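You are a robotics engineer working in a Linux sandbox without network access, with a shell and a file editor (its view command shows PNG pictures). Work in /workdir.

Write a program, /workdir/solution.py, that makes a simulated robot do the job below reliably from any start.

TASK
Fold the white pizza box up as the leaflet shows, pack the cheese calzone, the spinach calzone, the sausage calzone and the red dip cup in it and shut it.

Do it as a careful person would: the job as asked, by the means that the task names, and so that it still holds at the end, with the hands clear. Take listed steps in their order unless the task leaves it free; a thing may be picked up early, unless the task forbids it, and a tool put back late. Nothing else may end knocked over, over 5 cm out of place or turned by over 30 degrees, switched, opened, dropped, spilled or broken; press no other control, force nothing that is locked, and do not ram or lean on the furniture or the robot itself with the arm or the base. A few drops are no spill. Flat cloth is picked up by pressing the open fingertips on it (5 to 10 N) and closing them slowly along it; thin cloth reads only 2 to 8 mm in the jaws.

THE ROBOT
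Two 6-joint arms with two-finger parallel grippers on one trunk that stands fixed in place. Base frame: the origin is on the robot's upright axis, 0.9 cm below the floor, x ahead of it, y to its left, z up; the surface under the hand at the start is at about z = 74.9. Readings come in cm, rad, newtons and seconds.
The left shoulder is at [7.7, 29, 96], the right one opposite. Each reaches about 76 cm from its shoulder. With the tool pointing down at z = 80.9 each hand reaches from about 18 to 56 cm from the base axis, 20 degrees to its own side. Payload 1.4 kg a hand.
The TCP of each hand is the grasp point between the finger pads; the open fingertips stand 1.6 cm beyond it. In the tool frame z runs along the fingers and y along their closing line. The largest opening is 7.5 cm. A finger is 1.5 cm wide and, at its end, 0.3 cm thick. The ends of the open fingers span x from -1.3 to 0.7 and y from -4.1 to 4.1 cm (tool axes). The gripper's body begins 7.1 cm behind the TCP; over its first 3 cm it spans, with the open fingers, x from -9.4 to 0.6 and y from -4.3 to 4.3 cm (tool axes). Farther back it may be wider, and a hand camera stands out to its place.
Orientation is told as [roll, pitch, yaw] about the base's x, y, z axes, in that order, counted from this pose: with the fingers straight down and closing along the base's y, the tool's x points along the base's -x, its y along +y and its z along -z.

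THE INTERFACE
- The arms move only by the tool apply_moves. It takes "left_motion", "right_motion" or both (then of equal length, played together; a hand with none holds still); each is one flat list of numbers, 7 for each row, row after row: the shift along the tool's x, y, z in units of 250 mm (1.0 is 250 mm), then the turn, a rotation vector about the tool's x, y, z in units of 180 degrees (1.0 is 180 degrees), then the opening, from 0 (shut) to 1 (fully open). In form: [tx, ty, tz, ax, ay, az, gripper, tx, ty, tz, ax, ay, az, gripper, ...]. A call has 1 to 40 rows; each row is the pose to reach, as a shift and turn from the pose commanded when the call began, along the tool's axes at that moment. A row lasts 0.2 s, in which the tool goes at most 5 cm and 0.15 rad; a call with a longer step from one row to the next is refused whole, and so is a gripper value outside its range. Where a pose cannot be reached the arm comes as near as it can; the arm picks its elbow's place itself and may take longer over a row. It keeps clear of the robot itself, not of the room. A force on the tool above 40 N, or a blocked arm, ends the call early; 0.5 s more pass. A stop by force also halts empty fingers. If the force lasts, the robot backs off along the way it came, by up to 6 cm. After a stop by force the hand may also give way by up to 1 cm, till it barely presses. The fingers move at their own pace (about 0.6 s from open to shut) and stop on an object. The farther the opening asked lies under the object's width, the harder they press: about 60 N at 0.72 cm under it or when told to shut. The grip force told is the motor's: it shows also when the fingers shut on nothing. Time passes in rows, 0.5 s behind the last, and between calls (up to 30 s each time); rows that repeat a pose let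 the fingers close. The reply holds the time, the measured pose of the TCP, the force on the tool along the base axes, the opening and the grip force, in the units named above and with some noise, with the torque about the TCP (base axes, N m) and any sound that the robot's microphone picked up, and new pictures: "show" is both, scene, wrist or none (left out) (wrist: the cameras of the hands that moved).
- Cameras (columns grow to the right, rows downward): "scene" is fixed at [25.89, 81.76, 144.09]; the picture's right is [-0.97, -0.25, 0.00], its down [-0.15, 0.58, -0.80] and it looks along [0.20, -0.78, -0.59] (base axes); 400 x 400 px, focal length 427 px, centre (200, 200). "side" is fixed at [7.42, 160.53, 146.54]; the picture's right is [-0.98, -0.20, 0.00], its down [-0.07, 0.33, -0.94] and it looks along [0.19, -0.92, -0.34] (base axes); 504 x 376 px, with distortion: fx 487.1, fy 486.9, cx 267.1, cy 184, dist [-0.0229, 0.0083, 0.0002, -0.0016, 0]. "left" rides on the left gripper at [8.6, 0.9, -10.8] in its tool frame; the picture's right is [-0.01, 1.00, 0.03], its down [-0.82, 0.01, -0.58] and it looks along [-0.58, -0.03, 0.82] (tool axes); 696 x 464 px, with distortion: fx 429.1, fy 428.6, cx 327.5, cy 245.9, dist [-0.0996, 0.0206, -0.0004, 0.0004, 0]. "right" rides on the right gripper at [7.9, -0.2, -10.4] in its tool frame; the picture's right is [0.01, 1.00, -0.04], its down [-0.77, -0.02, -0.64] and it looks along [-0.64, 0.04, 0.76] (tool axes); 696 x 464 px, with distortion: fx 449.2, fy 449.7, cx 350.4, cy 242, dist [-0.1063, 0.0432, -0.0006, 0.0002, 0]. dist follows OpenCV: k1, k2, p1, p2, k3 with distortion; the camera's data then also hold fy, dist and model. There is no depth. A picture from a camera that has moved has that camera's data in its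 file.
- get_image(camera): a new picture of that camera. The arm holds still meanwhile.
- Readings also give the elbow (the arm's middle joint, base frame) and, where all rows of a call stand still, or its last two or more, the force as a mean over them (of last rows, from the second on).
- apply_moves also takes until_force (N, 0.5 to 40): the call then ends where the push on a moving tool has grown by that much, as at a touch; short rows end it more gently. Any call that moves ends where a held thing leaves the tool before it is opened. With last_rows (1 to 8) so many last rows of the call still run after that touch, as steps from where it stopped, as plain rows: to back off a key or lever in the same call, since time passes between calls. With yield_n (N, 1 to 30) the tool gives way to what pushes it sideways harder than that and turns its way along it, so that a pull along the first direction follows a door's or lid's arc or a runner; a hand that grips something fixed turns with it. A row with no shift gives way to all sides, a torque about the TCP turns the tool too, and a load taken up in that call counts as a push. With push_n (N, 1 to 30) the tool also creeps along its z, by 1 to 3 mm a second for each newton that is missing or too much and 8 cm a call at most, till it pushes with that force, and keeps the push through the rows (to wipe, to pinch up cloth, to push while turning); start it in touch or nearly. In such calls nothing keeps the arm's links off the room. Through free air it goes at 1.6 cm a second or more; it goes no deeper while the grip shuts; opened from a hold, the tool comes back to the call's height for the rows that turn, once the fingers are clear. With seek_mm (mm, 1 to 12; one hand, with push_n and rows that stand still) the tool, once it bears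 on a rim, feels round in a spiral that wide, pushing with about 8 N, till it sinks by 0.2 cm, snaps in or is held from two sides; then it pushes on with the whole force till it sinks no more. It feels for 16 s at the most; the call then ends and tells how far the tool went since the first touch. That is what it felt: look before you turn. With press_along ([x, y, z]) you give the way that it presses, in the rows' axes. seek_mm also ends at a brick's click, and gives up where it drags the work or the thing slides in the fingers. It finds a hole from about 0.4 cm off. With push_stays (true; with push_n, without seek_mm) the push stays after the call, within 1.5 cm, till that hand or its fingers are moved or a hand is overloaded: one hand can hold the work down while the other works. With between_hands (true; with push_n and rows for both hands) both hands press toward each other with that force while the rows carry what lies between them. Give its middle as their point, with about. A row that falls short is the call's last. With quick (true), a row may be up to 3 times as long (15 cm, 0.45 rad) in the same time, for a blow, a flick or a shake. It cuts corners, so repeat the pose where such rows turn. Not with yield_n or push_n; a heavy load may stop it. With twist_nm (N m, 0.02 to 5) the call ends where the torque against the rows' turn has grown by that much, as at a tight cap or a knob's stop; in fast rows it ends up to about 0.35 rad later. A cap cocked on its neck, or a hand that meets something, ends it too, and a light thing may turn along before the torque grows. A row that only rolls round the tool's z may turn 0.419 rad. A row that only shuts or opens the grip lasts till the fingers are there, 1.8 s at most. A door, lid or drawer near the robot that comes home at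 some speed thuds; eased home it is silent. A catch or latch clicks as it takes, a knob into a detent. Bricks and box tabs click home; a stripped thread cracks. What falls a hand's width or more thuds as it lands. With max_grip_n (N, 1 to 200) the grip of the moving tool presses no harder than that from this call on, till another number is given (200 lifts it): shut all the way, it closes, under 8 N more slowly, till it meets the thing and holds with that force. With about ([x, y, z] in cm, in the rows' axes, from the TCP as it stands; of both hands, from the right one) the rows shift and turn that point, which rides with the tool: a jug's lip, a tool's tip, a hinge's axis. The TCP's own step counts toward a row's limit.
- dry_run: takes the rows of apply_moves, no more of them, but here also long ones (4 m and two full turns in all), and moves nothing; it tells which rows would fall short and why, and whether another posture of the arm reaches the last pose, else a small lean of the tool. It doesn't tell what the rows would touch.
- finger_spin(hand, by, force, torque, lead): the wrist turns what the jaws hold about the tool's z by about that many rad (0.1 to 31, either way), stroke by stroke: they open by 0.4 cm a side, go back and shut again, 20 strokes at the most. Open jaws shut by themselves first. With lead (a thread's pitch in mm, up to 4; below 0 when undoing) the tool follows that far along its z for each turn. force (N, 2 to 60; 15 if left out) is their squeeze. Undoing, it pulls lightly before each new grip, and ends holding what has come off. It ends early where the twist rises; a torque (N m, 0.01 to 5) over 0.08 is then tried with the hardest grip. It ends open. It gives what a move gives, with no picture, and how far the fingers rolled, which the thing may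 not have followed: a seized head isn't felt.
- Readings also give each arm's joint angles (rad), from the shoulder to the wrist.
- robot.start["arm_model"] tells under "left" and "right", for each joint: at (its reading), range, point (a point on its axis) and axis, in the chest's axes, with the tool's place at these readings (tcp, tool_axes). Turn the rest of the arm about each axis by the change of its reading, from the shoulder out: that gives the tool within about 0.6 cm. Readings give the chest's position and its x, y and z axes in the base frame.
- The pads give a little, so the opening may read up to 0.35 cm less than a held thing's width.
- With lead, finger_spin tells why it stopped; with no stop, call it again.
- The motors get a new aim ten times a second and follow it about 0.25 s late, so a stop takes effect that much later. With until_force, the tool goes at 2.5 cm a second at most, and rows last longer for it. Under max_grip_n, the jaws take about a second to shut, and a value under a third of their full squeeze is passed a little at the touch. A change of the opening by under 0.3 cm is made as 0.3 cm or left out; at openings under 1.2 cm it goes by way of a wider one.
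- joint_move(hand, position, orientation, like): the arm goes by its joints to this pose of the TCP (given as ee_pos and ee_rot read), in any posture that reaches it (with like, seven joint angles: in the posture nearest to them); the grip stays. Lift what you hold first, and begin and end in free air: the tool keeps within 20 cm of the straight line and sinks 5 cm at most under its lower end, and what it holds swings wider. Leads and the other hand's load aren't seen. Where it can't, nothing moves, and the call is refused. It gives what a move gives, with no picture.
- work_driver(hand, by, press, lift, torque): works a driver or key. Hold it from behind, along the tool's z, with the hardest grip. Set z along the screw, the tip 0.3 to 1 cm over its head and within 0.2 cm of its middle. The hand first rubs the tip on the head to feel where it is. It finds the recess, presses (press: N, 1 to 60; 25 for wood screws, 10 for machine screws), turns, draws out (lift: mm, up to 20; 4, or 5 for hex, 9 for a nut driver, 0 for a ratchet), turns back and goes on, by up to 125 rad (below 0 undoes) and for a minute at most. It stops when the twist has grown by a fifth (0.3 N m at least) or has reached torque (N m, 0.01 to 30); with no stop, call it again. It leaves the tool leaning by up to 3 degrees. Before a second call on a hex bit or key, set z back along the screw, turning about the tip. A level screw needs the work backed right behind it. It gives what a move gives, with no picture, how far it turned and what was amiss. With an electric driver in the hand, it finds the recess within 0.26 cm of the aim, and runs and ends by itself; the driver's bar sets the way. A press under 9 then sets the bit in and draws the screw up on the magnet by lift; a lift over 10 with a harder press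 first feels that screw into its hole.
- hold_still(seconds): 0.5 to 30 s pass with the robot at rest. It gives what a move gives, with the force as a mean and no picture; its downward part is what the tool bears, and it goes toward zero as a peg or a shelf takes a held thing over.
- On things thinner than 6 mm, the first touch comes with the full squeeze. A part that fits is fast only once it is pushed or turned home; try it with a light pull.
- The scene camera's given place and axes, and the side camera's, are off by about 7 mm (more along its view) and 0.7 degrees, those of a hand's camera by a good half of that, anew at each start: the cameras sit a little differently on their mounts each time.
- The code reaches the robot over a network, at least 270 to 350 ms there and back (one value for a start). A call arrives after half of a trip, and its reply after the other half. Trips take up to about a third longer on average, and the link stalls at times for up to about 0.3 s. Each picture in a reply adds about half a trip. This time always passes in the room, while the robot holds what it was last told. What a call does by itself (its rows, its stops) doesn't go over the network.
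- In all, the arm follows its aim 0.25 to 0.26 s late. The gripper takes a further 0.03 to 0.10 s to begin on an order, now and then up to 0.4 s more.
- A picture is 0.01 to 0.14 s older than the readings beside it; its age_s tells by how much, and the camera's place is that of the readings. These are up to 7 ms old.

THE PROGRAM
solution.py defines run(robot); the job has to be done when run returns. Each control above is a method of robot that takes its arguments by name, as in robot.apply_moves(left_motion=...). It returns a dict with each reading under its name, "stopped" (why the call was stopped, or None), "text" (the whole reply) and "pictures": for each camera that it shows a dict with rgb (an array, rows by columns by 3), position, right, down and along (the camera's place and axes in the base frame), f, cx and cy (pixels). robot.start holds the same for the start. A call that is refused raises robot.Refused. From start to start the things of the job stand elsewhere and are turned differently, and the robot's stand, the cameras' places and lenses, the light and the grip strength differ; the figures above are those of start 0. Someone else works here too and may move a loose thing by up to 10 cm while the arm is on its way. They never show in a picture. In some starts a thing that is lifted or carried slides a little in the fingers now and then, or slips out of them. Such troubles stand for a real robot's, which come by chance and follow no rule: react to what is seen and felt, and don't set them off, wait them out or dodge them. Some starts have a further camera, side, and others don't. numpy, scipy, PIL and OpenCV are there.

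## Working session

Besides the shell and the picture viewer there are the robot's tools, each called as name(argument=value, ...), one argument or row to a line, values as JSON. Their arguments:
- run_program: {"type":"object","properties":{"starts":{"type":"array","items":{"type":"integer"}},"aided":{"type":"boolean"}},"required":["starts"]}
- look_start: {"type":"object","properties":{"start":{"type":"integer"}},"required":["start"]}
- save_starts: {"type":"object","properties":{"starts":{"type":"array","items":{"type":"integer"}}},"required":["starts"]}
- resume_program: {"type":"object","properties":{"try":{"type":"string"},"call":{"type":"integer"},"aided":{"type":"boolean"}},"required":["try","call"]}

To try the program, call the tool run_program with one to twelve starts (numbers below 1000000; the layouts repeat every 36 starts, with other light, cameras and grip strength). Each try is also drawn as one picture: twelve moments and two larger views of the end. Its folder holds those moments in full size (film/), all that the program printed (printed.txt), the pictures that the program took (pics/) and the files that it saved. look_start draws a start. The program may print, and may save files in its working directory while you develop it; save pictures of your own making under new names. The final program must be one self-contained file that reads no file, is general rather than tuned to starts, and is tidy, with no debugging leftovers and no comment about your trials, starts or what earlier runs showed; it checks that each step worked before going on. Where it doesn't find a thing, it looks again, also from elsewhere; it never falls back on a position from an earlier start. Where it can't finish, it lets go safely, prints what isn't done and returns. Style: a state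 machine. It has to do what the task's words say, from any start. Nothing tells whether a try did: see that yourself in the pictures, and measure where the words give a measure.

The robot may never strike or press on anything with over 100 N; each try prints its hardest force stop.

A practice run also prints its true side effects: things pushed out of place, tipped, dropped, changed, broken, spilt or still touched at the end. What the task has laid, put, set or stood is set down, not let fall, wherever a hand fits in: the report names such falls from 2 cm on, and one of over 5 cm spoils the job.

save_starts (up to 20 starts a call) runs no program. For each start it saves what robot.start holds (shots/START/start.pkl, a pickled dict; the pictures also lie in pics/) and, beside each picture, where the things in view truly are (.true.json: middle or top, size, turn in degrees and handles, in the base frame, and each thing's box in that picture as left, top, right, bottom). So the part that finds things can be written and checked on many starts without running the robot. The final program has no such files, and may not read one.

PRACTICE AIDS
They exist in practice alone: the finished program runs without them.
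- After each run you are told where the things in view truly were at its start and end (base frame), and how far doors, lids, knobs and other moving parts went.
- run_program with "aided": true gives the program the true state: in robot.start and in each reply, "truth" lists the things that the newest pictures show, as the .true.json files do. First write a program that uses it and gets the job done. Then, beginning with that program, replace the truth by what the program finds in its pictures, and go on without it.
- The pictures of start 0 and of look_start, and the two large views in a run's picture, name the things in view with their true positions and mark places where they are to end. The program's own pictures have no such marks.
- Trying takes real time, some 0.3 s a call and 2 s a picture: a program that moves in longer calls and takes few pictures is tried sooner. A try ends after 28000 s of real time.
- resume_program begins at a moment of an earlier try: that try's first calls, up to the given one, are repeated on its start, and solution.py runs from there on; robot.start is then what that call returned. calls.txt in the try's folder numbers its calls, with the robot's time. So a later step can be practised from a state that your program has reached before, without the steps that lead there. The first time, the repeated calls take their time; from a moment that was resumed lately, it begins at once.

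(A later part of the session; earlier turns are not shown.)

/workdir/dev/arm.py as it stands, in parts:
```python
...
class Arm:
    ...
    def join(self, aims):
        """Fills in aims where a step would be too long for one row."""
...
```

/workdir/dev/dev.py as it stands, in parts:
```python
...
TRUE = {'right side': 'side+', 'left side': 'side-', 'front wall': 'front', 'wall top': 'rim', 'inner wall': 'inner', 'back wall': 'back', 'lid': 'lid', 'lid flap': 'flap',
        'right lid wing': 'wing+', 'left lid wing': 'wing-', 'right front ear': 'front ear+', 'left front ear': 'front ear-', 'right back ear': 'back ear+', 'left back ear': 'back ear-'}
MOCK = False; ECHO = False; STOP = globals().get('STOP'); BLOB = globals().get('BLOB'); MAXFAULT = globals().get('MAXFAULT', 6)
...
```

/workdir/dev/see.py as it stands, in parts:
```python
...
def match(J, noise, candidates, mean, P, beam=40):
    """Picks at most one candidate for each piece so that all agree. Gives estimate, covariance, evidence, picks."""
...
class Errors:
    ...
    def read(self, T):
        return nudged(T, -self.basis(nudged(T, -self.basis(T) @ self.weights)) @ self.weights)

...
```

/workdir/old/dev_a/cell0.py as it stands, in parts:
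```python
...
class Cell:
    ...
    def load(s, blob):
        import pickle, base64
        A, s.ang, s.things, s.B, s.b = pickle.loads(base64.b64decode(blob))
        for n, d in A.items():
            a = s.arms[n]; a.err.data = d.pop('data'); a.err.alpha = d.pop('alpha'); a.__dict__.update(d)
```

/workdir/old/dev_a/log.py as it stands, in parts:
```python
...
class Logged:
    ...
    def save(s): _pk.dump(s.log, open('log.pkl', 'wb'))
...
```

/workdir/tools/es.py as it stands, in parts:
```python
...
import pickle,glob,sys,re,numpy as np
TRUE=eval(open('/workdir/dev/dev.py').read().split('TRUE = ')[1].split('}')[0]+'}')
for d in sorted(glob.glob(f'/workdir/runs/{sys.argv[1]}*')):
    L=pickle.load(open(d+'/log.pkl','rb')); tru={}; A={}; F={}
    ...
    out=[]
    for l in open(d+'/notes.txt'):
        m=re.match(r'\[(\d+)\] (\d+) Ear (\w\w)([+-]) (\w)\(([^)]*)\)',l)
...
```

```bash
cd /workdir && python3 tools/lg.py 090_start383 596 658 back lid flap wing+ wing- 'back ear+' 'back ear-' | cut -c1-130; echo; python3 tools/lg.py 090_start385 530 575 back lid flap wing+ wing- 'back ear+' 'back ear-' | cut -c1-130
```

```text
596 l line<rise -3.2,-5.0,9.3 F 1,0,-3 w6.11 g0 box 0.0,0.0 -0  0 0 68 88 99 85 95 
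597 l go<approach -1.8,0.9,7.1 F -6,1,-1 w0.0 g41 box 0.0,0.0 -0  0 0 68 88 99 85 95 
598 l line<hold -2.1,1.2,3.9 F -1,-0,2 w0.0 g41 box 0.0,0.0 -0  0 0 68 88 99 85 95 
599 l line<press -1.9,1.1,0.1 F 0,-2,3 w0.0 g41 box 0.0,0.0 -0  0 0 68 88 99 85 95 
600 l bear<press -1.7,1.0,-0.2 F -1,-1,15 w0.0 g41 box 0.0,0.0 -0  0 0 68 88 99 85 95 
601 r go<approach 9.7,25.7,6.8 F -1,-1,2 w3.46 g0 box 0.0,0.0 -0  0 -0 68 88 99 85 95 
602 r line<work 9.7,25.6,1.8 F -1,-0,2 w3.46 g0 box 0.0,0.0 -0  0 -0 68 88 99 85 95 
603 r jaws<work 9.8,25.6,1.8 F -1,1,5 w0.26 g11 box 0.0,0.0 -0  -0 0 68 90 99 85 95 
604 r line<work 9.8,19.4,12.0 F 5,7,-5 w0.26 g9 box 0.0,0.0 -0  43 4 68 90 99 85 95 
605 r line<work 9.6,23.1,8.1 F -4,-4,0 w0.26 g10 box 0.0,0.0 -0  21 7 68 90 99 85 95 
606 r jaws<work 9.7,23.1,8.0 F -4,-4,0 w3.46 g0 box 0.0,0.0 -0  6 -4 68 88 99 85 95 
607 r line<rise 9.8,24.1,13.8 F 1,-0,-2 w3.46 g0 box 0.0,0.0 -0  6 -4 68 88 99 85 95 
608 l line<rise -1.7,1.1,6.7 F 1,-0,-3 w0.0 g41 box -0.0,0.1 -0  6 -4 68 88 99 85 95 
609 l go<park 19.6,-27.9,21.7 F -3,-2,1 w7.49 g0 box -0.0,0.1 -0  6 -4 68 88 99 85 95 
610 r go<view 7.6,25.6,24.1 F -3,-4,1 w0.0 g41 box -0.0,0.1 -0  6 -4 68 88 99 85 95 
611 r go<view 5.8,34.3,21.2 F -4,-2,2 w0.0 g41 box -0.0,0.1 -0  6 -4 68 88 99 85 95 
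612 r go<park 13.4,60.8,21.3 F 3,-3,-3 w7.49 g0 box 0.0,0.0 -0  6 -4 68 88 99 85 95 
613 l go<approach -1.3,1.2,7.1 F 5,-2,0 w0.0 g41 box 0.0,0.0 -0  6 -4 68 88 99 85 95 
614 l line<hold -1.5,1.4,3.7 F -0,-0,2 w0.0 g41 box 0.0,0.0 -0  6 -4 68 88 99 85 95 
615 l line<press -1.5,1.4,0.1 F -0,-1,2 w0.0 g41 box 0.0,0.0 -0  6 -4 68 88 99 85 95 
616 l bear<press -1.4,1.3,-0.3 F -1,-2,16 w0.0 g41 box 0.0,0.0 -0  6 -4 68 88 99 85 95 
617 r go<approach -0.3,38.3,7.7 F -1,2,2 w0.0 g39 box 0.0,0.0 -0  6 -4 68 88 99 85 95 
618 r line<get_under -0.4,37.8,3.2 F 1,2,1 w0.0 g39 box 0.0,0.0 -0  3 -4 78 88 99 85 95 
619 r settle<get_under -0.6,38.5,2.6 F -0,0,2 w0.0 g39 box 0.0,0.0 -0  4 -4 68 88 99 85 95 
620 r line<touch_down -0.0,38.5,-0.1 F 7,4,12 w0.0 g39 box 0.0,0.0 -0  4 -4 68 88 99 85 95 
621 r bear<touch_down -0.0,38.6,-0.1 F 4,3,10 w0.0 g40 box 0.0,0.0 -0  4 -4 68 88 99 85 95 
622 r line<nudge -0.1,38.7,0.2 F -0,-0,-4 w0.0 g39 box 0.0,0.0 -0  4 -4 68 88 99 85 95 
623 r line<get_under 0.1,37.0,-0.0 F 2,10,5 w0.0 g39 box 0.0,0.0 -0  4 -4 71 88 99 85 95 
624 r line<follow -0.5,8.8,17.5 F 4,6,-0 w0.0 g39 box -0.3,-1.3 3  87 10 68 88 99 85 95 
625 l line<rise -0.1,-2.2,8.0 F 1,1,-4 w0.0 g41 box -0.3,-1.3 3  87 9 68 88 99 85 95 
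626 l go<work -0.6,-14.7,7.7 F -0,-0,2 w0.0 g41 box -0.3,-1.3 3  88 9 68 88 99 85 95 
627 l line<work -0.9,-11.4,4.0 F -5,-5,-2 w0.0 g41 box -0.4,-0.7 3  88 9 68 88 99 85 95 
629 r line<follow -0.8,1.8,11.7 F 5,6,1 w0.0 g39 box -0.4,-0.7 3  90 54 68 88 99 85 95 
630 l line<work -0.3,-14.5,7.3 F 0,2,-3 w0.0 g41 box -0.4,-0.7 3  90 54 68 88 99 85 95 
631 l settle<work -0.4,-14.5,7.5 F 0,-0,-3 w0.0 g41 box -0.4,-0.7 3  90 54 68 88 99 85 95 
633 r line<follow -0.7,0.8,9.6 F 4,7,1 w0.0 g40 box -0.4,-0.7 3  90 67 68 88 99 85 95 
634 r settle<work -0.5,1.4,8.6 F 1,1,2 w0.0 g40 box -0.4,-0.7 3  90 71 68 88 99 85 95 
635 l line<tuck -0.3,-8.2,6.7 F -7,-5,-3 w0.0 g40 box -0.4,-0.7 3  90 71 116 88 99 85 95 
636 r line<follow -0.5,1.5,8.7 F 6,9,6 w0.0 g39 box -0.4,-0.7 3  90 71 117 88 99 85 95 
637 l line<tuck -0.4,-7.8,7.0 F -5,-6,-6 w0.0 g41 box -0.4,-0.7 3  90 71 121 88 99 85 95 
638 r line<follow -0.5,1.3,8.6 F 1,1,10 w0.0 g39 box -0.4,-0.8 3  90 71 123 88 99 85 95 
639 l line<tuck -0.5,-7.4,6.7 F -6,-4,-5 w0.0 g40 box -0.4,-0.8 3  90 72 128 88 99 85 95 
640 r line<follow -0.5,1.2,8.5 F 6,8,6 w0.0 g39 box -0.4,-0.8 3  90 72 128 88 99 85 95 
641 l line<tuck -0.5,-7.2,6.6 F -6,-4,-5 w0.0 g40 box -0.4,-0.8 3  90 72 132 88 99 85 95 
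642 r line<follow -0.5,1.1,8.3 F 5,7,8 w0.0 g39 box -0.4,-0.8 3  90 72 133 88 99 85 95 
643 l line<tuck -0.5,-7.1,6.1 F -4,-4,-2 w0.0 g41 box -0.4,-0.8 3  90 74 132 88 99 85 95 
644 r line<follow -0.5,1.2,8.2 F 6,9,6 w0.0 g39 box -0.4,-0.8 3  90 74 132 88 99 85 95 
645 l line<tuck -0.4,-7.1,6.0 F 1,-1,-2 w0.0 g41 box -0.4,-0.8 3  89 74 132 88 99 85 95 
646 r line<follow -0.6,1.2,8.2 F 6,9,6 w0.0 g39 box -0.4,-0.8 3  89 74 132 88 99 85 95 
647 l line<tuck -0.4,-7.1,6.0 F 2,-2,-2 w0.0 g41 box -0.4,-0.8 3  89 74 132 88 99 85 95 
648 r line<follow -0.5,1.2,8.2 F 1,2,8 w0.0 g39 box -0.4,-0.8 3  89 74 132 88 99 85 95 
649 l line<tuck -0.4,-7.1,6.0 F 1,-2,-2 w0.0 g41 box -0.4,-0.8 3  89 74 132 88 99 85 95 
650 r line<follow -0.5,1.2,8.2 F 1,3,8 w0.0 g39 box -0.4,-0.8 3  89 74 132 88 99 85 95 
651 r line<follow -0.3,2.2,10.6 F -5,-7,0 w0.0 g39 box -0.1,-0.0 1  85 68 88 88 99 85 95 
652 l line<tuck -0.4,-14.5,6.8 F 6,4,1 w0.0 g41 box -0.1,-0.1 1  85 67 79 88 99 85 95 
653 r line<follow 0.1,25.7,14.6 F -0,-1,2 w0.0 g40 box -0.1,-0.1 1  85 44 78 88 99 85 95 
654 r line<give_way -0.2,28.8,22.5 F -0,-0,-3 w0.0 g38 box -0.1,-0.1 1  85 44 78 88 99 85 95 
655 l line<rise -0.3,-14.6,13.7 F 0,1,-2 w0.0 g41 box -0.1,-0.1 1  85 44 78 88 99 85 95 
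656 l go<park 20.0,-27.2,21.6 F -5,-2,2 w7.49 g0 box -0.1,-0.1 1  50 44 78 88 99 86 89 
657 r go<view 7.5,21.2,30.3 F -2,-5,3 w0.0 g40 box -0.1,-0.1 1  50 44 78 88 99 86 89 
658 r go<view 5.9,29.9,27.6 F -2,-2,1 w0.0 g39 box -0.1,-0.1 1  50 44 78 88 99 86 89 

530 l go<view -0.5,-7.9,15.4 F 5,3,-0 w0.0 g40 box 0.0,0.0 -0  0 0 79 93 99 86 69 
531 l go<approach -2.0,0.4,7.4 F -5,2,-1 w0.0 g41 box 0.0,0.0 -0  0 0 79 93 99 86 69 
532 l line<hold -2.1,0.4,3.8 F -1,-0,2 w0.0 g40 box 0.0,0.0 -0  0 0 79 93 99 86 69 
533 l line<press -2.0,0.3,0.1 F -0,0,4 w0.0 g40 box 0.0,0.0 -0  0 0 79 93 99 86 69 
534 l bear<press -1.9,0.1,-0.1 F 1,-1,16 w0.0 g40 box 0.0,0.0 -0  0 0 79 93 99 86 69 
535 r go<approach 9.9,29.1,6.6 F -0,-1,2 w3.51 g0 box 0.0,0.0 -0  0 -0 79 93 99 86 69 
536 r line<work 9.8,29.1,1.6 F -1,-0,2 w3.51 g0 box 0.0,0.0 -0  0 -0 79 93 99 86 69 
537 r settle<work 9.8,28.9,1.6 F -0,1,3 w3.51 g0 box 0.0,0.0 -0  0 -0 79 93 99 86 69 
538 r jaws<work 9.8,28.9,1.6 F -0,0,4 w0.27 g9 box 0.0,0.0 -0  0 -0 79 90 99 86 69 
539 r line<work 9.5,20.5,13.1 F 3,6,-8 w0.27 g10 box -0.1,-0.0 1  0 47 79 90 99 86 70 
540 r line<work 9.3,25.6,9.1 F -3,-4,-0 w0.27 g9 box -0.1,-0.0 1  0 31 79 90 99 86 70 
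541 r jaws<work 9.4,25.6,9.1 F -3,-3,-0 w3.48 g0 box -0.1,-0.0 1  -0 12 79 90 99 86 70 
542 r line<rise 9.7,26.7,14.7 F 1,-1,-3 w3.48 g0 box -0.1,0.1 1  -0 12 79 90 99 86 70 
543 l line<rise -2.2,0.3,7.1 F 0,-1,-3 w0.0 g40 box -0.1,0.1 1  -0 12 79 90 99 86 70 
544 l go<park 16.0,-28.6,21.3 F -3,-2,2 w7.5 g0 box -0.1,0.1 1  -0 12 79 90 99 86 70 
545 r go<view 9.5,24.0,23.4 F -2,-3,2 w0.0 g43 box -0.1,0.1 1  -0 12 79 90 99 86 70 
546 r go<view 7.3,32.4,22.0 F -2,-2,2 w0.0 g43 box -0.1,0.1 1  -0 12 79 90 99 86 70 
547 r go<park 14.6,59.6,21.3 F 3,-3,-2 w7.47 g0 box 0.0,0.0 -0  -0 12 79 90 99 86 70 
548 l go<approach -1.2,0.2,7.5 F 5,-1,0 w0.0 g43 box 0.0,0.0 -0  -0 12 79 90 99 86 70 
549 l line<hold -1.3,0.4,4.0 F 0,-0,1 w0.0 g43 box 0.0,0.0 -0  -0 12 79 90 99 86 70 
550 l line<press -1.5,0.4,0.3 F -0,-1,3 w0.0 g44 box 0.0,0.0 -0  -0 12 79 90 99 86 70 
551 l bear<press -1.4,0.2,-0.2 F -1,-0,16 w0.0 g43 box 0.0,0.0 -0  0 12 79 90 99 86 70 
552 r go<approach 0.0,38.4,7.7 F 0,-0,3 w0.0 g40 box 0.0,0.0 -0  0 12 79 90 99 86 70 
553 r line<get_under -0.1,38.4,0.9 F -1,1,2 w0.0 g40 box 0.0,0.0 -0  0 12 79 90 99 86 70 
554 r settle<get_under -0.1,38.2,0.9 F -0,0,2 w0.0 g41 box 0.0,0.0 -0  0 12 79 90 99 86 70 
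555 r line<get_under -0.2,35.3,0.8 F -0,1,3 w0.0 g40 box 0.0,0.0 -0  0 12 79 90 99 86 70 
556 r line<follow -0.8,8.9,18.2 F 4,6,-0 w0.0 g40 box 0.0,-0.1 -0  0 87 79 90 99 86 120 
557 l line<rise 0.2,-2.3,8.2 F -0,0,-3 w0.0 g43 box 0.0,-1.3 -0  0 87 79 96 99 86 120 
558 l go<work -0.5,-15.1,7.9 F -1,-0,2 w0.0 g43 box 0.0,-1.3 -0  0 87 79 96 99 86 108 
559 l line<work -0.8,-12.3,4.3 F -4,-7,-1 w0.0 g43 box 0.0,-1.3 -0  0 87 79 96 99 86 108 
561 r line<follow -0.5,0.8,11.3 F 4,7,2 w0.0 g40 box 0.0,-0.9 -0  0 120 79 104 107 86 108 
562 l line<work -0.4,-14.8,7.6 F 1,2,-3 w0.0 g43 box 0.0,-0.9 -0  0 120 79 103 107 86 108 
564 r line<follow -0.5,-0.3,9.5 F 5,7,4 w0.0 g40 box 0.0,-0.9 -0  0 125 79 102 106 86 108 
565 r settle<work -0.7,-0.2,9.5 F 4,7,2 w0.0 g40 box 0.0,-0.9 -0  0 125 79 102 106 86 108 
566 r settle<work -0.7,-0.2,9.4 F 5,6,3 w0.0 g40 box 0.0,-0.9 -0  0 125 79 102 106 86 108 
567 l line<tuck -0.1,-7.4,8.6 F -5,-3,-2 w0.0 g42 box 0.0,-0.9 -0  0 125 79 102 106 86 108 
568 r line<follow -0.4,-0.4,9.3 F 6,7,8 w0.0 g40 box 0.0,-0.9 -0  0 125 79 103 106 86 108 
569 l line<tuck -0.2,-7.6,8.4 F -0,0,2 w0.0 g43 box 0.0,-0.9 -0  0 125 79 103 106 86 108 
570 r line<follow -0.4,-0.5,9.2 F 6,8,8 w0.0 g40 box 0.0,-0.9 -0  0 125 79 103 107 86 108 
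571 l line<tuck -0.2,-7.4,8.4 F -2,-2,1 w0.0 g43 box 0.0,-0.9 -0  0 125 79 103 107 86 108 
572 r line<follow -0.5,-0.7,9.0 F 2,2,11 w0.0 g40 box 0.0,-0.9 -0  0 125 79 104 107 86 108 
573 l line<tuck -0.3,-7.0,8.3 F -0,-0,2 w0.0 g43 box 0.0,-0.9 -0  0 124 79 104 108 86 108 
574 r line<follow -0.4,-0.7,8.9 F 2,2,10 w0.0 g40 box 0.0,-0.9 -0  0 124 79 104 108 86 108 
575 l line<tuck -0.1,-6.6,8.0 F -2,-1,1 w0.0 g44 box 0.0,-0.9 -0  0 124 79 104 108 86 108 
```

```bash
cd /workdir && python3 tools/lg.py 090_start383 657 658 calzone red cheese spinach sausage meat | cut -c1-230; ls runs/090_start383 runs/090_start383/film; python3 - <<'E'
import pickle,numpy as np
L=pickle.load(open('/workdir/runs/090_start383/log.pkl','rb'))
tru={}
for e in L:
    for t in e['out'].get('truth',[]): tru[t['name']]=t
    if e['n'] in (596,670):
        b=tru['white pizza box']; c,s=np.cos(np.radians(b['yaw'])),np.sin(np.radians(b['yaw']))
        for n,t in tru.items():
            if 'calz' in n or 'cup' in n:
                d=np.array(t['centre'])-b['centre']; print(e['n'],n,round(c*d[0]+s*d[1],1),round(-s*d[0]+c*d[1],1),round(d[2],1),t['yaw']-b['yaw'],t['tilt'])
E
ls runs/090_start383/pics | tail -60 | tr '\n' ' '
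```

```text
657 r go<view 7.5,21.2,30.3 F -2,-5,3 w0.0 g40 box -0.1,-0.1 1  - -5.4,5.9,1.5/4/0 4.9,-3.5,1.2/86/0 3.9,5.7,1.2/-3/0 -3.3,-4.8,1.2/177/0 - 
658 r go<view 5.9,29.9,27.6 F -2,-2,1 w0.0 g39 box -0.1,-0.1 1  - -5.4,5.9,1.5/4/0 4.9,-3.5,1.2/86/0 3.9,5.7,1.2/-3/0 -3.3,-4.8,1.2/177/0 - 
runs/090_start383:
calls.txt
cases.pkl
film
film.png
log.pkl
notes.txt
pics
printed.txt
solution.py

runs/090_start383/film:
00_0s.png
01_86s.png
02_155s.png
03_304s.png
04_490s.png
05_847s.png
06_1043s.png
07_1434s.png
08_1721s.png
09_2094s.png
10_2268s.png
11_2389s.png
596 cheese calzone 4.9 -3.8 1.2 -91.0 0
596 spinach calzone 3.9 5.6 1.2 -180.0 0
596 sausage calzone -3.3 -5.0 1.2 0.0 0
596 red dip cup -5.4 5.7 1.5 -173.0 0
670 cheese calzone 4.9 -3.5 1.2 -91.0 0
670 spinach calzone 3.9 5.7 1.2 -180.0 0
670 sausage calzone -3.3 -4.8 1.2 0.0 0
670 red dip cup -5.4 5.9 1.5 -173.0 0
754_right.json 754_right.png 755_right.json 755_right.png 757_scene.json 757_scene.png 758_left.json 758_left.png 759_left.json 759_left.png 760_left.json 760_left.png 761_left.json 761_left.png 763_right.json 763_right.png 764_right.json 764_right.png 765_right.json 765_right.png 766_right.json 766_right.png 768_scene.json 768_scene.png 769_left.json 769_left.png 770_left.json 770_left.png 771_left.json 771_left.png 772_left.json 772_left.png 774_right.json 774_right.png 775_right.json 775_right.png 776_right.json 776_right.png 777_right.json 777_right.png 779_scene.json 779_scene.png 780_left.json 780_left.png 781_left.json 781_left.png 782_left.json 782_left.png 783_left.json 783_left.png 785_right.json 785_right.png 786_right.json 786_right.png 787_right.json 787_right.png 788_right.json 788_right.png 790_scene.json 790_scene.png 
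```

```bash
cd /workdir && sed -n 624,660p runs/090_start383/calls.txt | cut -c1-110; ls runs/090_start383/pics | grep png | awk -F_ '$1>=678 && $1<=720' | tr '\n' ' '; grep -n "628\|snap\|get_image" dev/dev.py
```

```text
624 1935.3 s apply_moves
625 1938.6 s apply_moves
626 1941.5 s apply_moves
627 1944.3 s apply_moves
628 1944.7 s get_image
629 1948.1 s apply_moves
630 1950.6 s apply_moves
631 1951.8 s apply_moves
632 1952.2 s get_image
633 1954.2 s apply_moves
634 1955.5 s apply_moves
635 1959.1 s apply_moves
636 1960.8 s apply_moves
637 1962.0 s apply_moves
638 1963.7 s apply_moves
639 1964.9 s apply_moves
640 1966.6 s apply_moves
641 1967.8 s apply_moves
642 1969.3 s apply_moves
643 1970.8 s apply_moves
644 1972.1 s apply_moves
645 1973.3 s apply_moves
646 1974.8 s apply_moves
647 1976.0 s apply_moves
648 1977.7 s apply_moves
649 1979.0 s apply_moves
650 1980.4 s apply_moves
651 1982.5 s apply_moves
652 1984.7 s apply_moves
653 1989.8 s apply_moves
654 1992.7 s apply_moves
655 1995.2 s apply_moves
656 1998.3 s apply_moves
657 2006.0 s apply_moves
658 2009.3 s apply_moves
659 2031.8 s apply_moves
660 2038.3 s apply_moves
681_right.png 692_scene.png 696_scene.png 69:    if end in (150, 163) and not MOCK: R.get_image(camera='scene')
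```

```bash
cd /workdir && ls runs/090_start383/pics | grep png | awk -F_ '$1>=720 && $1<=735' | tr '\n' ' '; python3 - <<'E'
from PIL import Image
import glob
d='/workdir/runs/090_start383/pics/'
a=[Image.open(d+n).convert('RGB') for n in ('692_scene.png','696_scene.png','721_right.png','722_right.png')]
W=Image.new('RGB',(1400,1164))
for k in (0,1): W.paste(a[k].crop((40,130,280,370)).resize((700,700),Image.LANCZOS),(700*k,0))
for k in (0,1): W.paste(a[2+k],(700*k,700))
W.save('/workdir/tmp/a.png')
E
```

```text
721_right.png 722_right.png 724_left.png 725_left.png 726_left.png 727_left.png 730_right.png 731_right.png 732_right.png 733_right.png 735_scene.png 
```

View /workdir/tmp/a.png

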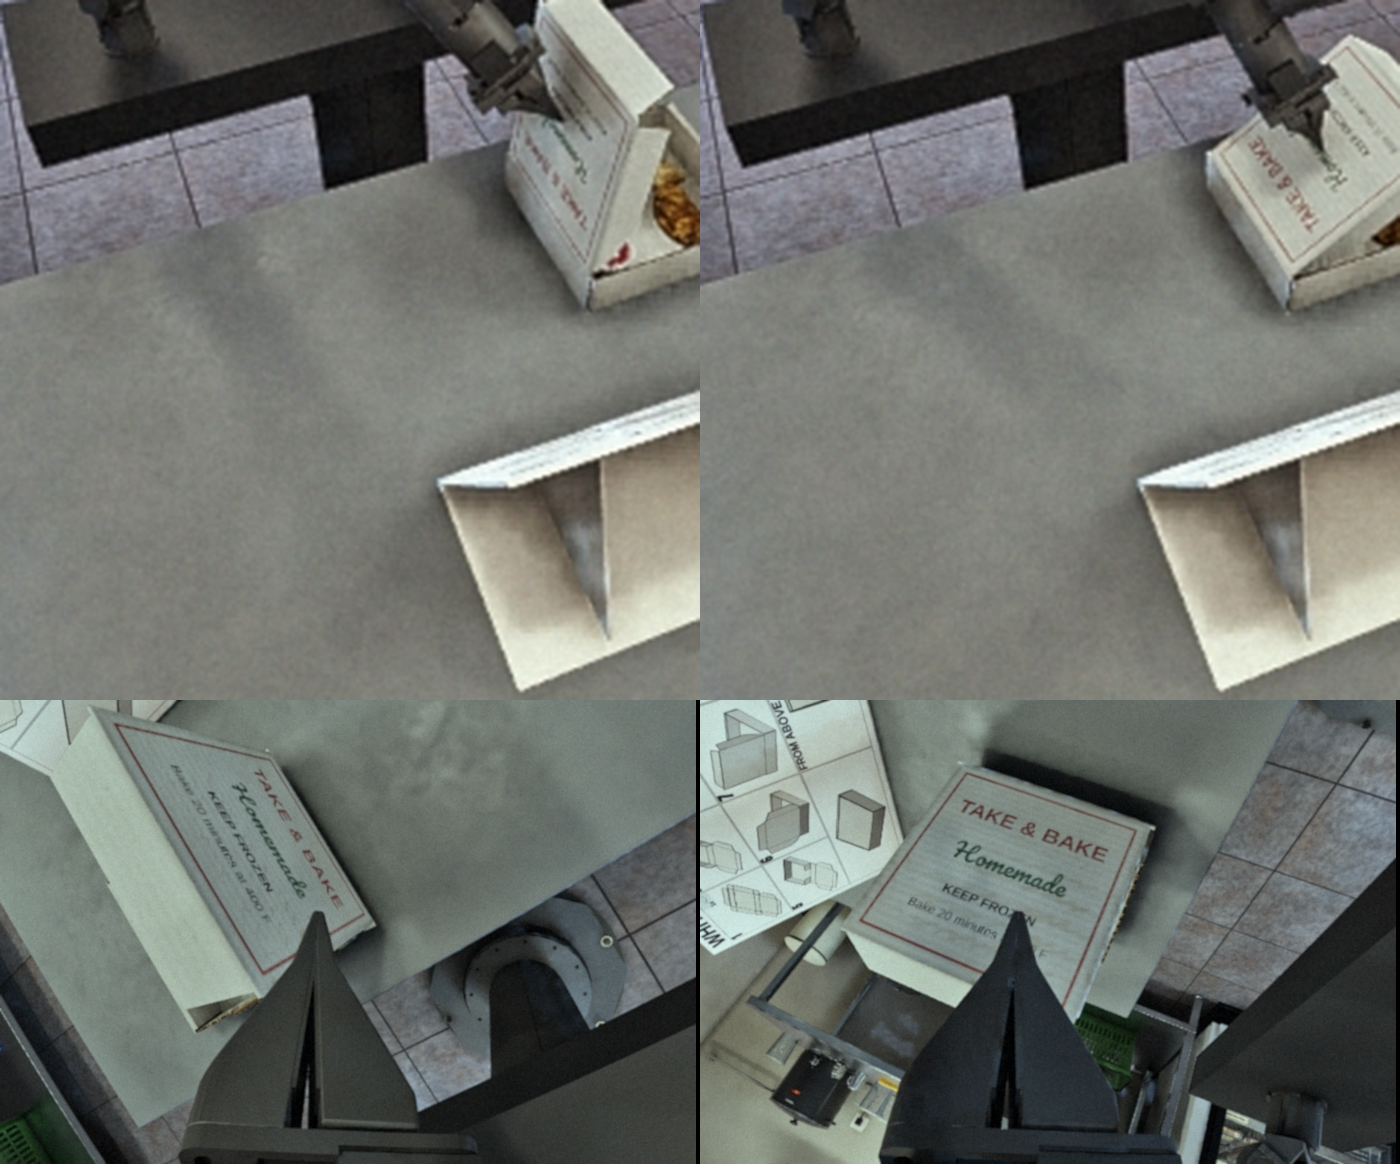

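```bash
cd /workdir && cat > tools/kn.py <<'E'
"""panels changed by steps that don't work on them"""
import pickle,glob,sys,re,numpy as np
TRUE=eval(open('/workdir/dev/dev.py').read().split('TRUE = ')[1].split('}')[0]+'}')
SH={'back ear+':'be+','back ear-':'be-','wing+':'w+','wing-':'w-','flap':'flap','front ear+':'fe+','front ear-':'fe-'}
for d in sorted(glob.glob(f'/workdir/runs/{sys.argv[1]}*')):
    L=pickle.load(open(d+'/log.pkl','rb')); tru={}; A={}
    for e in L:
        for t in e['out'].get('truth',[]):
            n=t['name'].replace('white pizza box ','')
            if 'now' in t: tru[TRUE.get(n,n)]=t['now']
        A[e['n']]=dict(tru)
    out=[]
    for l in open(d+'/notes.txt'):
        m=re.match(r'\[(\d+)\] (\d+) (\w+) (\S+) (\S+)',l)
        if m and m[3]!='ShutLid':
            b,a=int(m[1]),int(m[2])
            if a not in A or b not in A: continue
            for n,s in SH.items():
                if s!=m[4] and n in A[a] and A[a][n]>40 and abs(A[b][n]-A[a][n])>3.5 and not (m[3]=='Roll' and 'front' in n):
                    out.append(f"{a}:{m[3]} {m[4]} {m[5][:22]} {s} {A[a][n]:.0f}>{A[b][n]:.0f}")
    if out: print(d.split('_start')[1],' | '.join(out))
E
python3 tools/kn.py '0[89][089]_' | tail -30 | cut -c1-400
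```

```text
1 649:LiftLid lid r(1,29,1,-20,0) w+ 104>90
13 762:LiftLid lid r(1,29,1,-20,0) w+ 102>89
2 681:LiftLid lid r(1,29,1,-20,0) w+ 102>90
21 661:LiftLid lid r(1,29,1,-20,0) w+ 102>90
27 638:LiftLid lid l(-1,26,1,-20,0) w- 103>90
31 667:LiftLid lid r(1,26,1,-20,0) w+ 98>89
6 719:LiftLid lid r(1,29,1,-20,0) w+ 104>90
8 723:LiftLid lid r(1,29,1,-20,0) w+ 104>89
9 726:LiftLid lid r(1,26,1,-20,0) w+ 103>90 | 800:Move s+ l(10,-1,0,1) w+ 90>84 | 800:Move s+ l(10,-1,0,1) flap 76>66
364 547:LiftLid lid r(1,29,1,-20,0) w+ 95>89
369 591:LiftLid lid r(1,29,1,-20,0) w+ 94>90
388 615:LiftLid lid r(1,29,1,-20,0) w+ 94>90
373 576:LiftLid lid r(1,29,1,-20,0) w+ 94>89
377 614:Carry cup [ be- 88>81 | 665:LiftLid lid r(1,29,1,-20,0) be- 81>85
380 609:LiftLid lid r(1,29,1,-20,0) w+ 99>90
382 689:LiftLid lid r(1,29,1,-20,0) w+ 99>89
385 460:Carry cup [ be- 88>69
386 539:LiftLid lid r(1,29,1,-20,0) w+ 93>89
```

```bash
cd /workdir && ./ln 090_start385 'Carry' 200; python3 tools/lg.py 090_start385 470 480 'back ear-' red | cut -c1-150; ./ln 090_start377 'Carry|FAULT' 200; python3 tools/lg.py 090_start377 623 633 'back ear-' red | cut -c1-150; python3 tools/lg.py 090_start377 562 575 cheese spinach sausage | cut -c1-190; ./ln 090_start383 'Carry|FAULT' 200; python3 tools/lg.py 090_start383 539 544 | cut -c1-200
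```

```text
== 090_start385
[443] 424 Carry calzone [38. 41.] l(0,0,-5,0,0,4) v0.88 to [3.1 5.5]180 w4.74 d[-0.2  0.  -0.1] seen [3.6 5.3] 0.6 true [3.2 5.4 1.1] 0
[460] 443 Carry calzone [59. 45.] l(180,0,-25,0,0,3) v0.71 to [ 5.1 -3.1]-90 w4.89 d[ 0.1  0.  -0.1] seen [ 5.2 -3.9] 0.5 true [ 5.  -3.8  1.1] 0
[480] 460 Carry cup [ 43. -40.] r(320,0,-25,0,0,21) v0.30 to [-5.2  6.2]-90 w5.46 d[-0.   0.  -0.1] seen [-5.8  5.4] 0.6 true [-5.4  5.9  1.4] 0
[509] 490 Carry calzone [ 48. -36.] r(0,0,0,0,0,9) v0.70 to [ 0. 21.]-90 w4.89 d[-0.2  0.   0.1] seen [ 0.2 21.1] 0.2 true [ 0.1 21.4  1.1] 0
[530] 509 Carry calzone [42. -6.] l(180,0,-20,0,0,0) v0.71 to [-3.1 -5. ]0 w4.8 d[ 0.1 -0.   0.1] seen [-3.4 -5.5] 0.4 true [-2.9 -5.3  1.1] 0
470 r line<pick -1.4,54.6,0.2 F 1,-1,2 w7.5 g0 box 0.0,0.0 -0  88 -1.9,54.4,1.1/-122/0 
471 r pick<carry -1.4,54.7,0.3 F -1,-0,0 w5.46 g3 box 0.0,0.0 -0  88 -1.8,54.5,1.1/-122/0 
472 r line<pick -2.1,54.5,3.7 F 1,0,-4 w5.46 g3 box 0.0,0.0 -0  88 -2.4,54.4,4.5/-121/1 
473 r go<bring -4.7,6.3,7.3 F 6,5,-2 w5.46 g3 box 0.0,0.0 -0  88 -5.0,6.0,7.9/-33/1 
474 r line<put -4.4,6.6,5.9 F -2,0,2 w5.46 g4 box 0.0,0.0 -0  88 -4.7,6.3,6.6/-33/1 
475 r settle<put -4.7,6.5,6.0 F 8,7,-0 w5.46 g2 box 0.0,0.0 -0  88 -4.9,6.2,6.6/-33/1 
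476 r settle<put -5.2,6.1,7.2 F -3,-3,-3 w5.46 g3 box 0.0,0.0 -0  88 -5.3,5.8,7.7/-34/1 
477 r line<put -5.1,6.3,0.6 F -0,1,4 w5.46 g3 box 0.0,0.0 -0  72 -5.3,6.0,1.4/-34/0 
478 r settle<put -5.3,6.2,0.6 F 1,0,4 w5.46 g3 box 0.0,0.0 -0  72 -5.4,5.9,1.4/-33/0 
479 r jaws<put -5.3,6.2,0.5 F 2,2,4 w6.66 g0 box 0.0,0.0 -0  63 -5.4,5.9,1.4/-33/0 
480 r line<rise -5.5,6.1,9.9 F 2,0,-3 w6.66 g0 box 0.0,0.0 -0  69 -5.4,5.9,1.4/-33/0 
== 090_start377
[74] 60 Carry cup [ 39. -35.] r(20,0,0,0,0,1) v0.98 to [17.9 48.6]49 w5.36 d[0.  0.  0.1] seen [18.1 48.9] 0.2 true [18.2 48.6  1.1] 0
[219] 203 Carry calzone [27. 32.] l(180,0,0,0,0,1) v0.58 to [ 11.2 -35.2]10 w4.95 d[ 0.1 -0.  -0.1] seen [ 11.4 -35.1] 0.3 true [ 11.3 -35.5   0.9] 0
[299] FAULT EARS left arm: stopped in row 8 (left hand): the force on the tool passed its limit at 46 N (the readings are from 
[574] 561 Carry calzone [46. 43.] l(0,0,0,0,0,4) v0.82 to [3.1 5.5]180 seen [ -3.2 -28.2] 0.2 true [ -7.1 -23.3   0.9] 0
[574] FAULT PACK the calzone is not between the fingers
[599] 586 Carry calzone [51. 37.] l(0,0,-5,0,0,4) v0.84 to [3.1 5.5]180 w4.9 d[0.  0.  0.1] seen [3.3 5.6] 0.3 true [3.6 5.3 1.2] 0
[614] 599 Carry calzone [30. 48.] l(180,7,10,0,0,3) v0.76 to [ 5.1 -3.1]-90 w4.83 d[-0. -0. -0.] seen [ 5.3 -2.7] 0.2 true [ 5.  -3.2  1.2] 0
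[634] 614 Carry cup [ 36. -45.] r(300,0,-25,0,0,22) v0.45 to [-5.2  6.2]-60 w5.45 d[ 0.  -0.1  0. ] seen [-5.1  5.7] 0.5 true [-5.2  5.8  1.4] 0
[648] 634 Carry calzone [ 66. -34.] r(0,0,-45,0,0,5) v-0.07 to [ 0. 21.]150 w4.81 d[-0.2  0.  -0.1] seen [-0.1 21. ] 0.5 true [ 0.6 20.9  1.2] 0
[665] 648 Carry calzone [41. -6.] l(0,0,-20,0,0,1) v0.71 to [-3.1 -5. ]180 w4.9 d[-0.1  0.   0. ] seen [-1.9 -5.5] 0.2 true [-2.1 -5.4  1.2] 0
623 r line<pick 2.5,60.2,0.2 F -1,0,3 w7.5 g0 box 0.0,0.0 -0  88 4.0,60.1,1.1/165/0 
624 r pick<carry 2.5,60.2,0.3 F -0,-1,1 w5.45 g3 box 0.0,0.0 -0  88 3.8,59.9,1.1/166/0 
625 r line<pick 2.9,60.0,3.0 F -0,0,-4 w5.45 g3 box 0.0,0.0 -0  88 4.3,59.7,3.8/166/1 
626 r go<bring -4.8,5.9,6.5 F 6,6,-1 w5.45 g3 box 0.0,0.0 -0  88 -4.8,5.8,7.3/-78/0 
627 r line<put -4.7,5.9,5.8 F -0,-0,2 w5.45 g3 box 0.0,0.0 -0  88 -4.8,5.8,6.5/-78/0 
628 r settle<put -5.0,6.1,5.8 F 5,3,-1 w5.45 g4 box 0.0,0.0 -0  88 -4.9,5.9,6.5/-78/0 
629 r settle<put -5.4,5.9,7.0 F -1,-2,-2 w5.45 g4 box 0.0,0.0 -0  88 -5.2,5.6,7.6/-78/1 
630 r settle<put -5.2,6.0,6.3 F -6,-7,-2 w5.45 g4 box 0.0,0.0 -0  88 -5.0,5.9,6.9/-78/1 
631 r line<put -5.1,5.9,0.8 F -0,1,1 w5.45 g3 box 0.0,0.0 -0  87 -5.1,5.8,1.7/-78/1 
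632 r jaws<put -5.2,5.9,0.8 F 3,1,2 w6.67 g0 box 0.0,0.0 -0  81 -5.2,5.8,1.4/-78/0 
633 r line<rise -5.2,6.0,9.2 F -0,-1,-2 w6.67 g0 box 0.0,0.0 -0  81 -5.2,5.8,1.4/-78/0 
562 r go<park 13.0,59.3,20.6 F 2,-2,-1 w7.47 g0 box 0.0,0.0 -0  14.3,-33.3,0.9/-179/0 -3.0,-27.9,0.9/97/0 -25.4,47.2,0.9/-55/0 
563 l go<carry -3.2,-25.2,9.1 F 6,1,1 w7.5 g0 box 0.0,0.0 -0  14.3,-33.3,0.9/-179/0 -3.0,-27.9,0.9/97/0 -25.4,47.2,0.9/-55/0 
564 l line<pick -3.2,-28.0,3.6 F 1,2,2 w7.5 g0 box 0.0,0.0 -0  14.3,-33.3,0.9/-179/0 -7.0,-23.4,0.9/98/0 -25.4,47.2,0.9/-55/0 
565 l settle<pick -3.3,-28.0,3.3 F 3,0,2 w7.5 g0 box 0.0,0.0 -0  14.3,-33.3,0.9/-179/0 -7.0,-23.4,0.9/98/0 -25.4,47.2,0.9/-55/0 
566 l line<pick -3.3,-28.3,0.8 F 0,-0,3 w7.5 g0 box 0.0,0.0 -0  14.3,-33.3,0.9/-179/0 -7.0,-23.4,0.9/98/0 -25.4,47.2,0.9/-55/0 
567 l settle<pick -3.4,-28.4,0.6 F -0,-1,4 w7.5 g0 box 0.0,0.0 -0  14.3,-33.3,0.9/-179/0 -7.1,-23.4,0.8/98/1 -25.4,47.2,0.9/-55/0 
568 l settle<pick -3.5,-28.2,0.5 F -1,-2,5 w7.5 g0 box 0.0,0.0 -0  14.3,-33.3,0.9/-179/0 -7.1,-23.3,0.7/97/2 -25.4,47.2,0.9/-55/0 
569 l settle<pick -3.4,-28.1,0.5 F 1,-1,4 w7.5 g0 box 0.0,0.0 -0  14.3,-33.3,0.9/-179/0 -7.1,-23.3,0.7/97/2 -25.4,47.2,0.9/-55/0 
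570 l line<touch_down -3.5,-28.1,0.5 F 1,-1,6 w7.5 g0 box 0.0,0.0 -0  14.3,-33.3,0.9/-179/0 -7.1,-23.3,0.7/97/2 -25.4,47.2,0.9/-55/0 
571 l bear<touch_down -3.6,-28.1,0.4 F -0,-1,8 w7.5 g0 box 0.0,0.0 -0  14.3,-33.3,0.9/-179/0 -7.1,-23.3,0.7/97/2 -25.4,47.2,0.9/-55/0 
572 l line<pick -2.9,-27.9,0.7 F -1,0,4 w7.5 g0 box 0.0,0.0 -0  14.3,-33.3,0.9/-179/0 -7.1,-23.3,0.9/97/0 -25.4,47.2,0.9/-55/0 
573 l pick<carry -2.9,-28.0,0.7 F 1,1,0 w3.63 g0 box 0.0,0.0 -0  14.3,-33.3,0.9/-179/0 -7.1,-23.3,0.9/96/0 -25.4,47.2,0.9/-55/0 
574 l line<pick -3.3,-28.2,3.8 F -3,-2,-3 w0.0 g42 box 0.0,0.0 -0  14.3,-33.3,0.9/-179/0 -7.1,-23.3,0.9/96/0 -25.4,47.2,0.9/-55/0 
575 r bear<release 13.3,59.5,20.9 F 4,-2,-2 w7.47 g0 box 0.0,0.0 -0  14.3,-33.3,0.9/-179/0 -7.1,-23.3,0.9/96/0 -25.4,47.2,0.9/-55/0 
== 090_start383
[87] 71 Carry calzone [40. 39.] l(0,0,0,0,0,1) v0.91 to [ -3.7 -35.4]154 w4.88 d[0.  0.  0.2] seen [ -3.9 -35.3] 0.2 true [ -3.7 -34.9   0.9] 0
[486] 471 Carry calzone [45. 45.] l(0,0,-5,0,0,4) v0.88 to [3.1 5.5]180 w4.88 d[-0.1 -0.  -0.1] seen [3.4 5.4] 0.4 true [3.9 5.5 1.2] 0
[505] 486 Carry cup [ 45. -42.] r(20,0,0,0,0,21) v0.70 to [ 0. 25.]-90 w5.45 d[0.  0.  0.1] seen [ 0.  25.4] 0.2 true [-0.2 25.5  1.5] 0
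[525] 505 Carry cup [ 43. -10.] l(340,0,-25,0,0,29) v0.86 to [-5.2  6.2]150 w5.41 d[-0.   0.   0.2] seen [-5.5  5.4] 0.2 true [-5.4  5.7  1.5] 0
[542] 525 Carry calzone [ 65. -38.] r(180,-7,-45,0,0,1) v0.24 to [ 0. 21.]30 w4.72 d[ 0.4 -0.1 -0.1] seen [-23.2  51.4] 1.5 true [ 0.2 21.4  1.2] 0
[542] FAULT PACK right arm: the arm can't take that pose from this posture
[570] 556 Carry calzone [44. -7.] l(180,-7,-25,0,0,3) v0.69 to [ 5.1 -3.1]-90 w4.98 d[ 0.  -0.   0.1] seen [ 4.9 -4. ] 0.3 true [ 4.9 -3.8  1.2] 0
[596] 578 Carry calzone [52. 36.] l(180,0,-5,0,0,0) v0.77 to [-3.1 -5. ]0 w4.88 d[-0.   0.  -0.1] seen [-3.6 -5. ] 0.3 true [-3.3 -5.   1.2] 0
539 r settle<put 0.3,21.1,5.2 F 0,-0,-2 w4.72 g5 box 0.0,0.0 -0  
540 r line<put 0.4,21.2,0.1 F -1,-1,1 w4.72 g6 box 0.0,0.0 -0  
541 r settle<put 0.3,21.1,0.3 F -2,-2,-3 w4.72 g6 box 0.0,0.0 -0  
542 r jaws<put 0.3,21.1,0.3 F 0,0,0 w5.91 g0 box 0.0,0.0 -0  
543 l bear<release 19.6,-27.9,21.2 F -3,-2,2 w7.49 g0 box 0.0,0.0 -0  
544 l jaws<release 19.6,-27.9,21.2 F -3,-2,2 w7.49 g0 box 0.0,0.0 -0  
```

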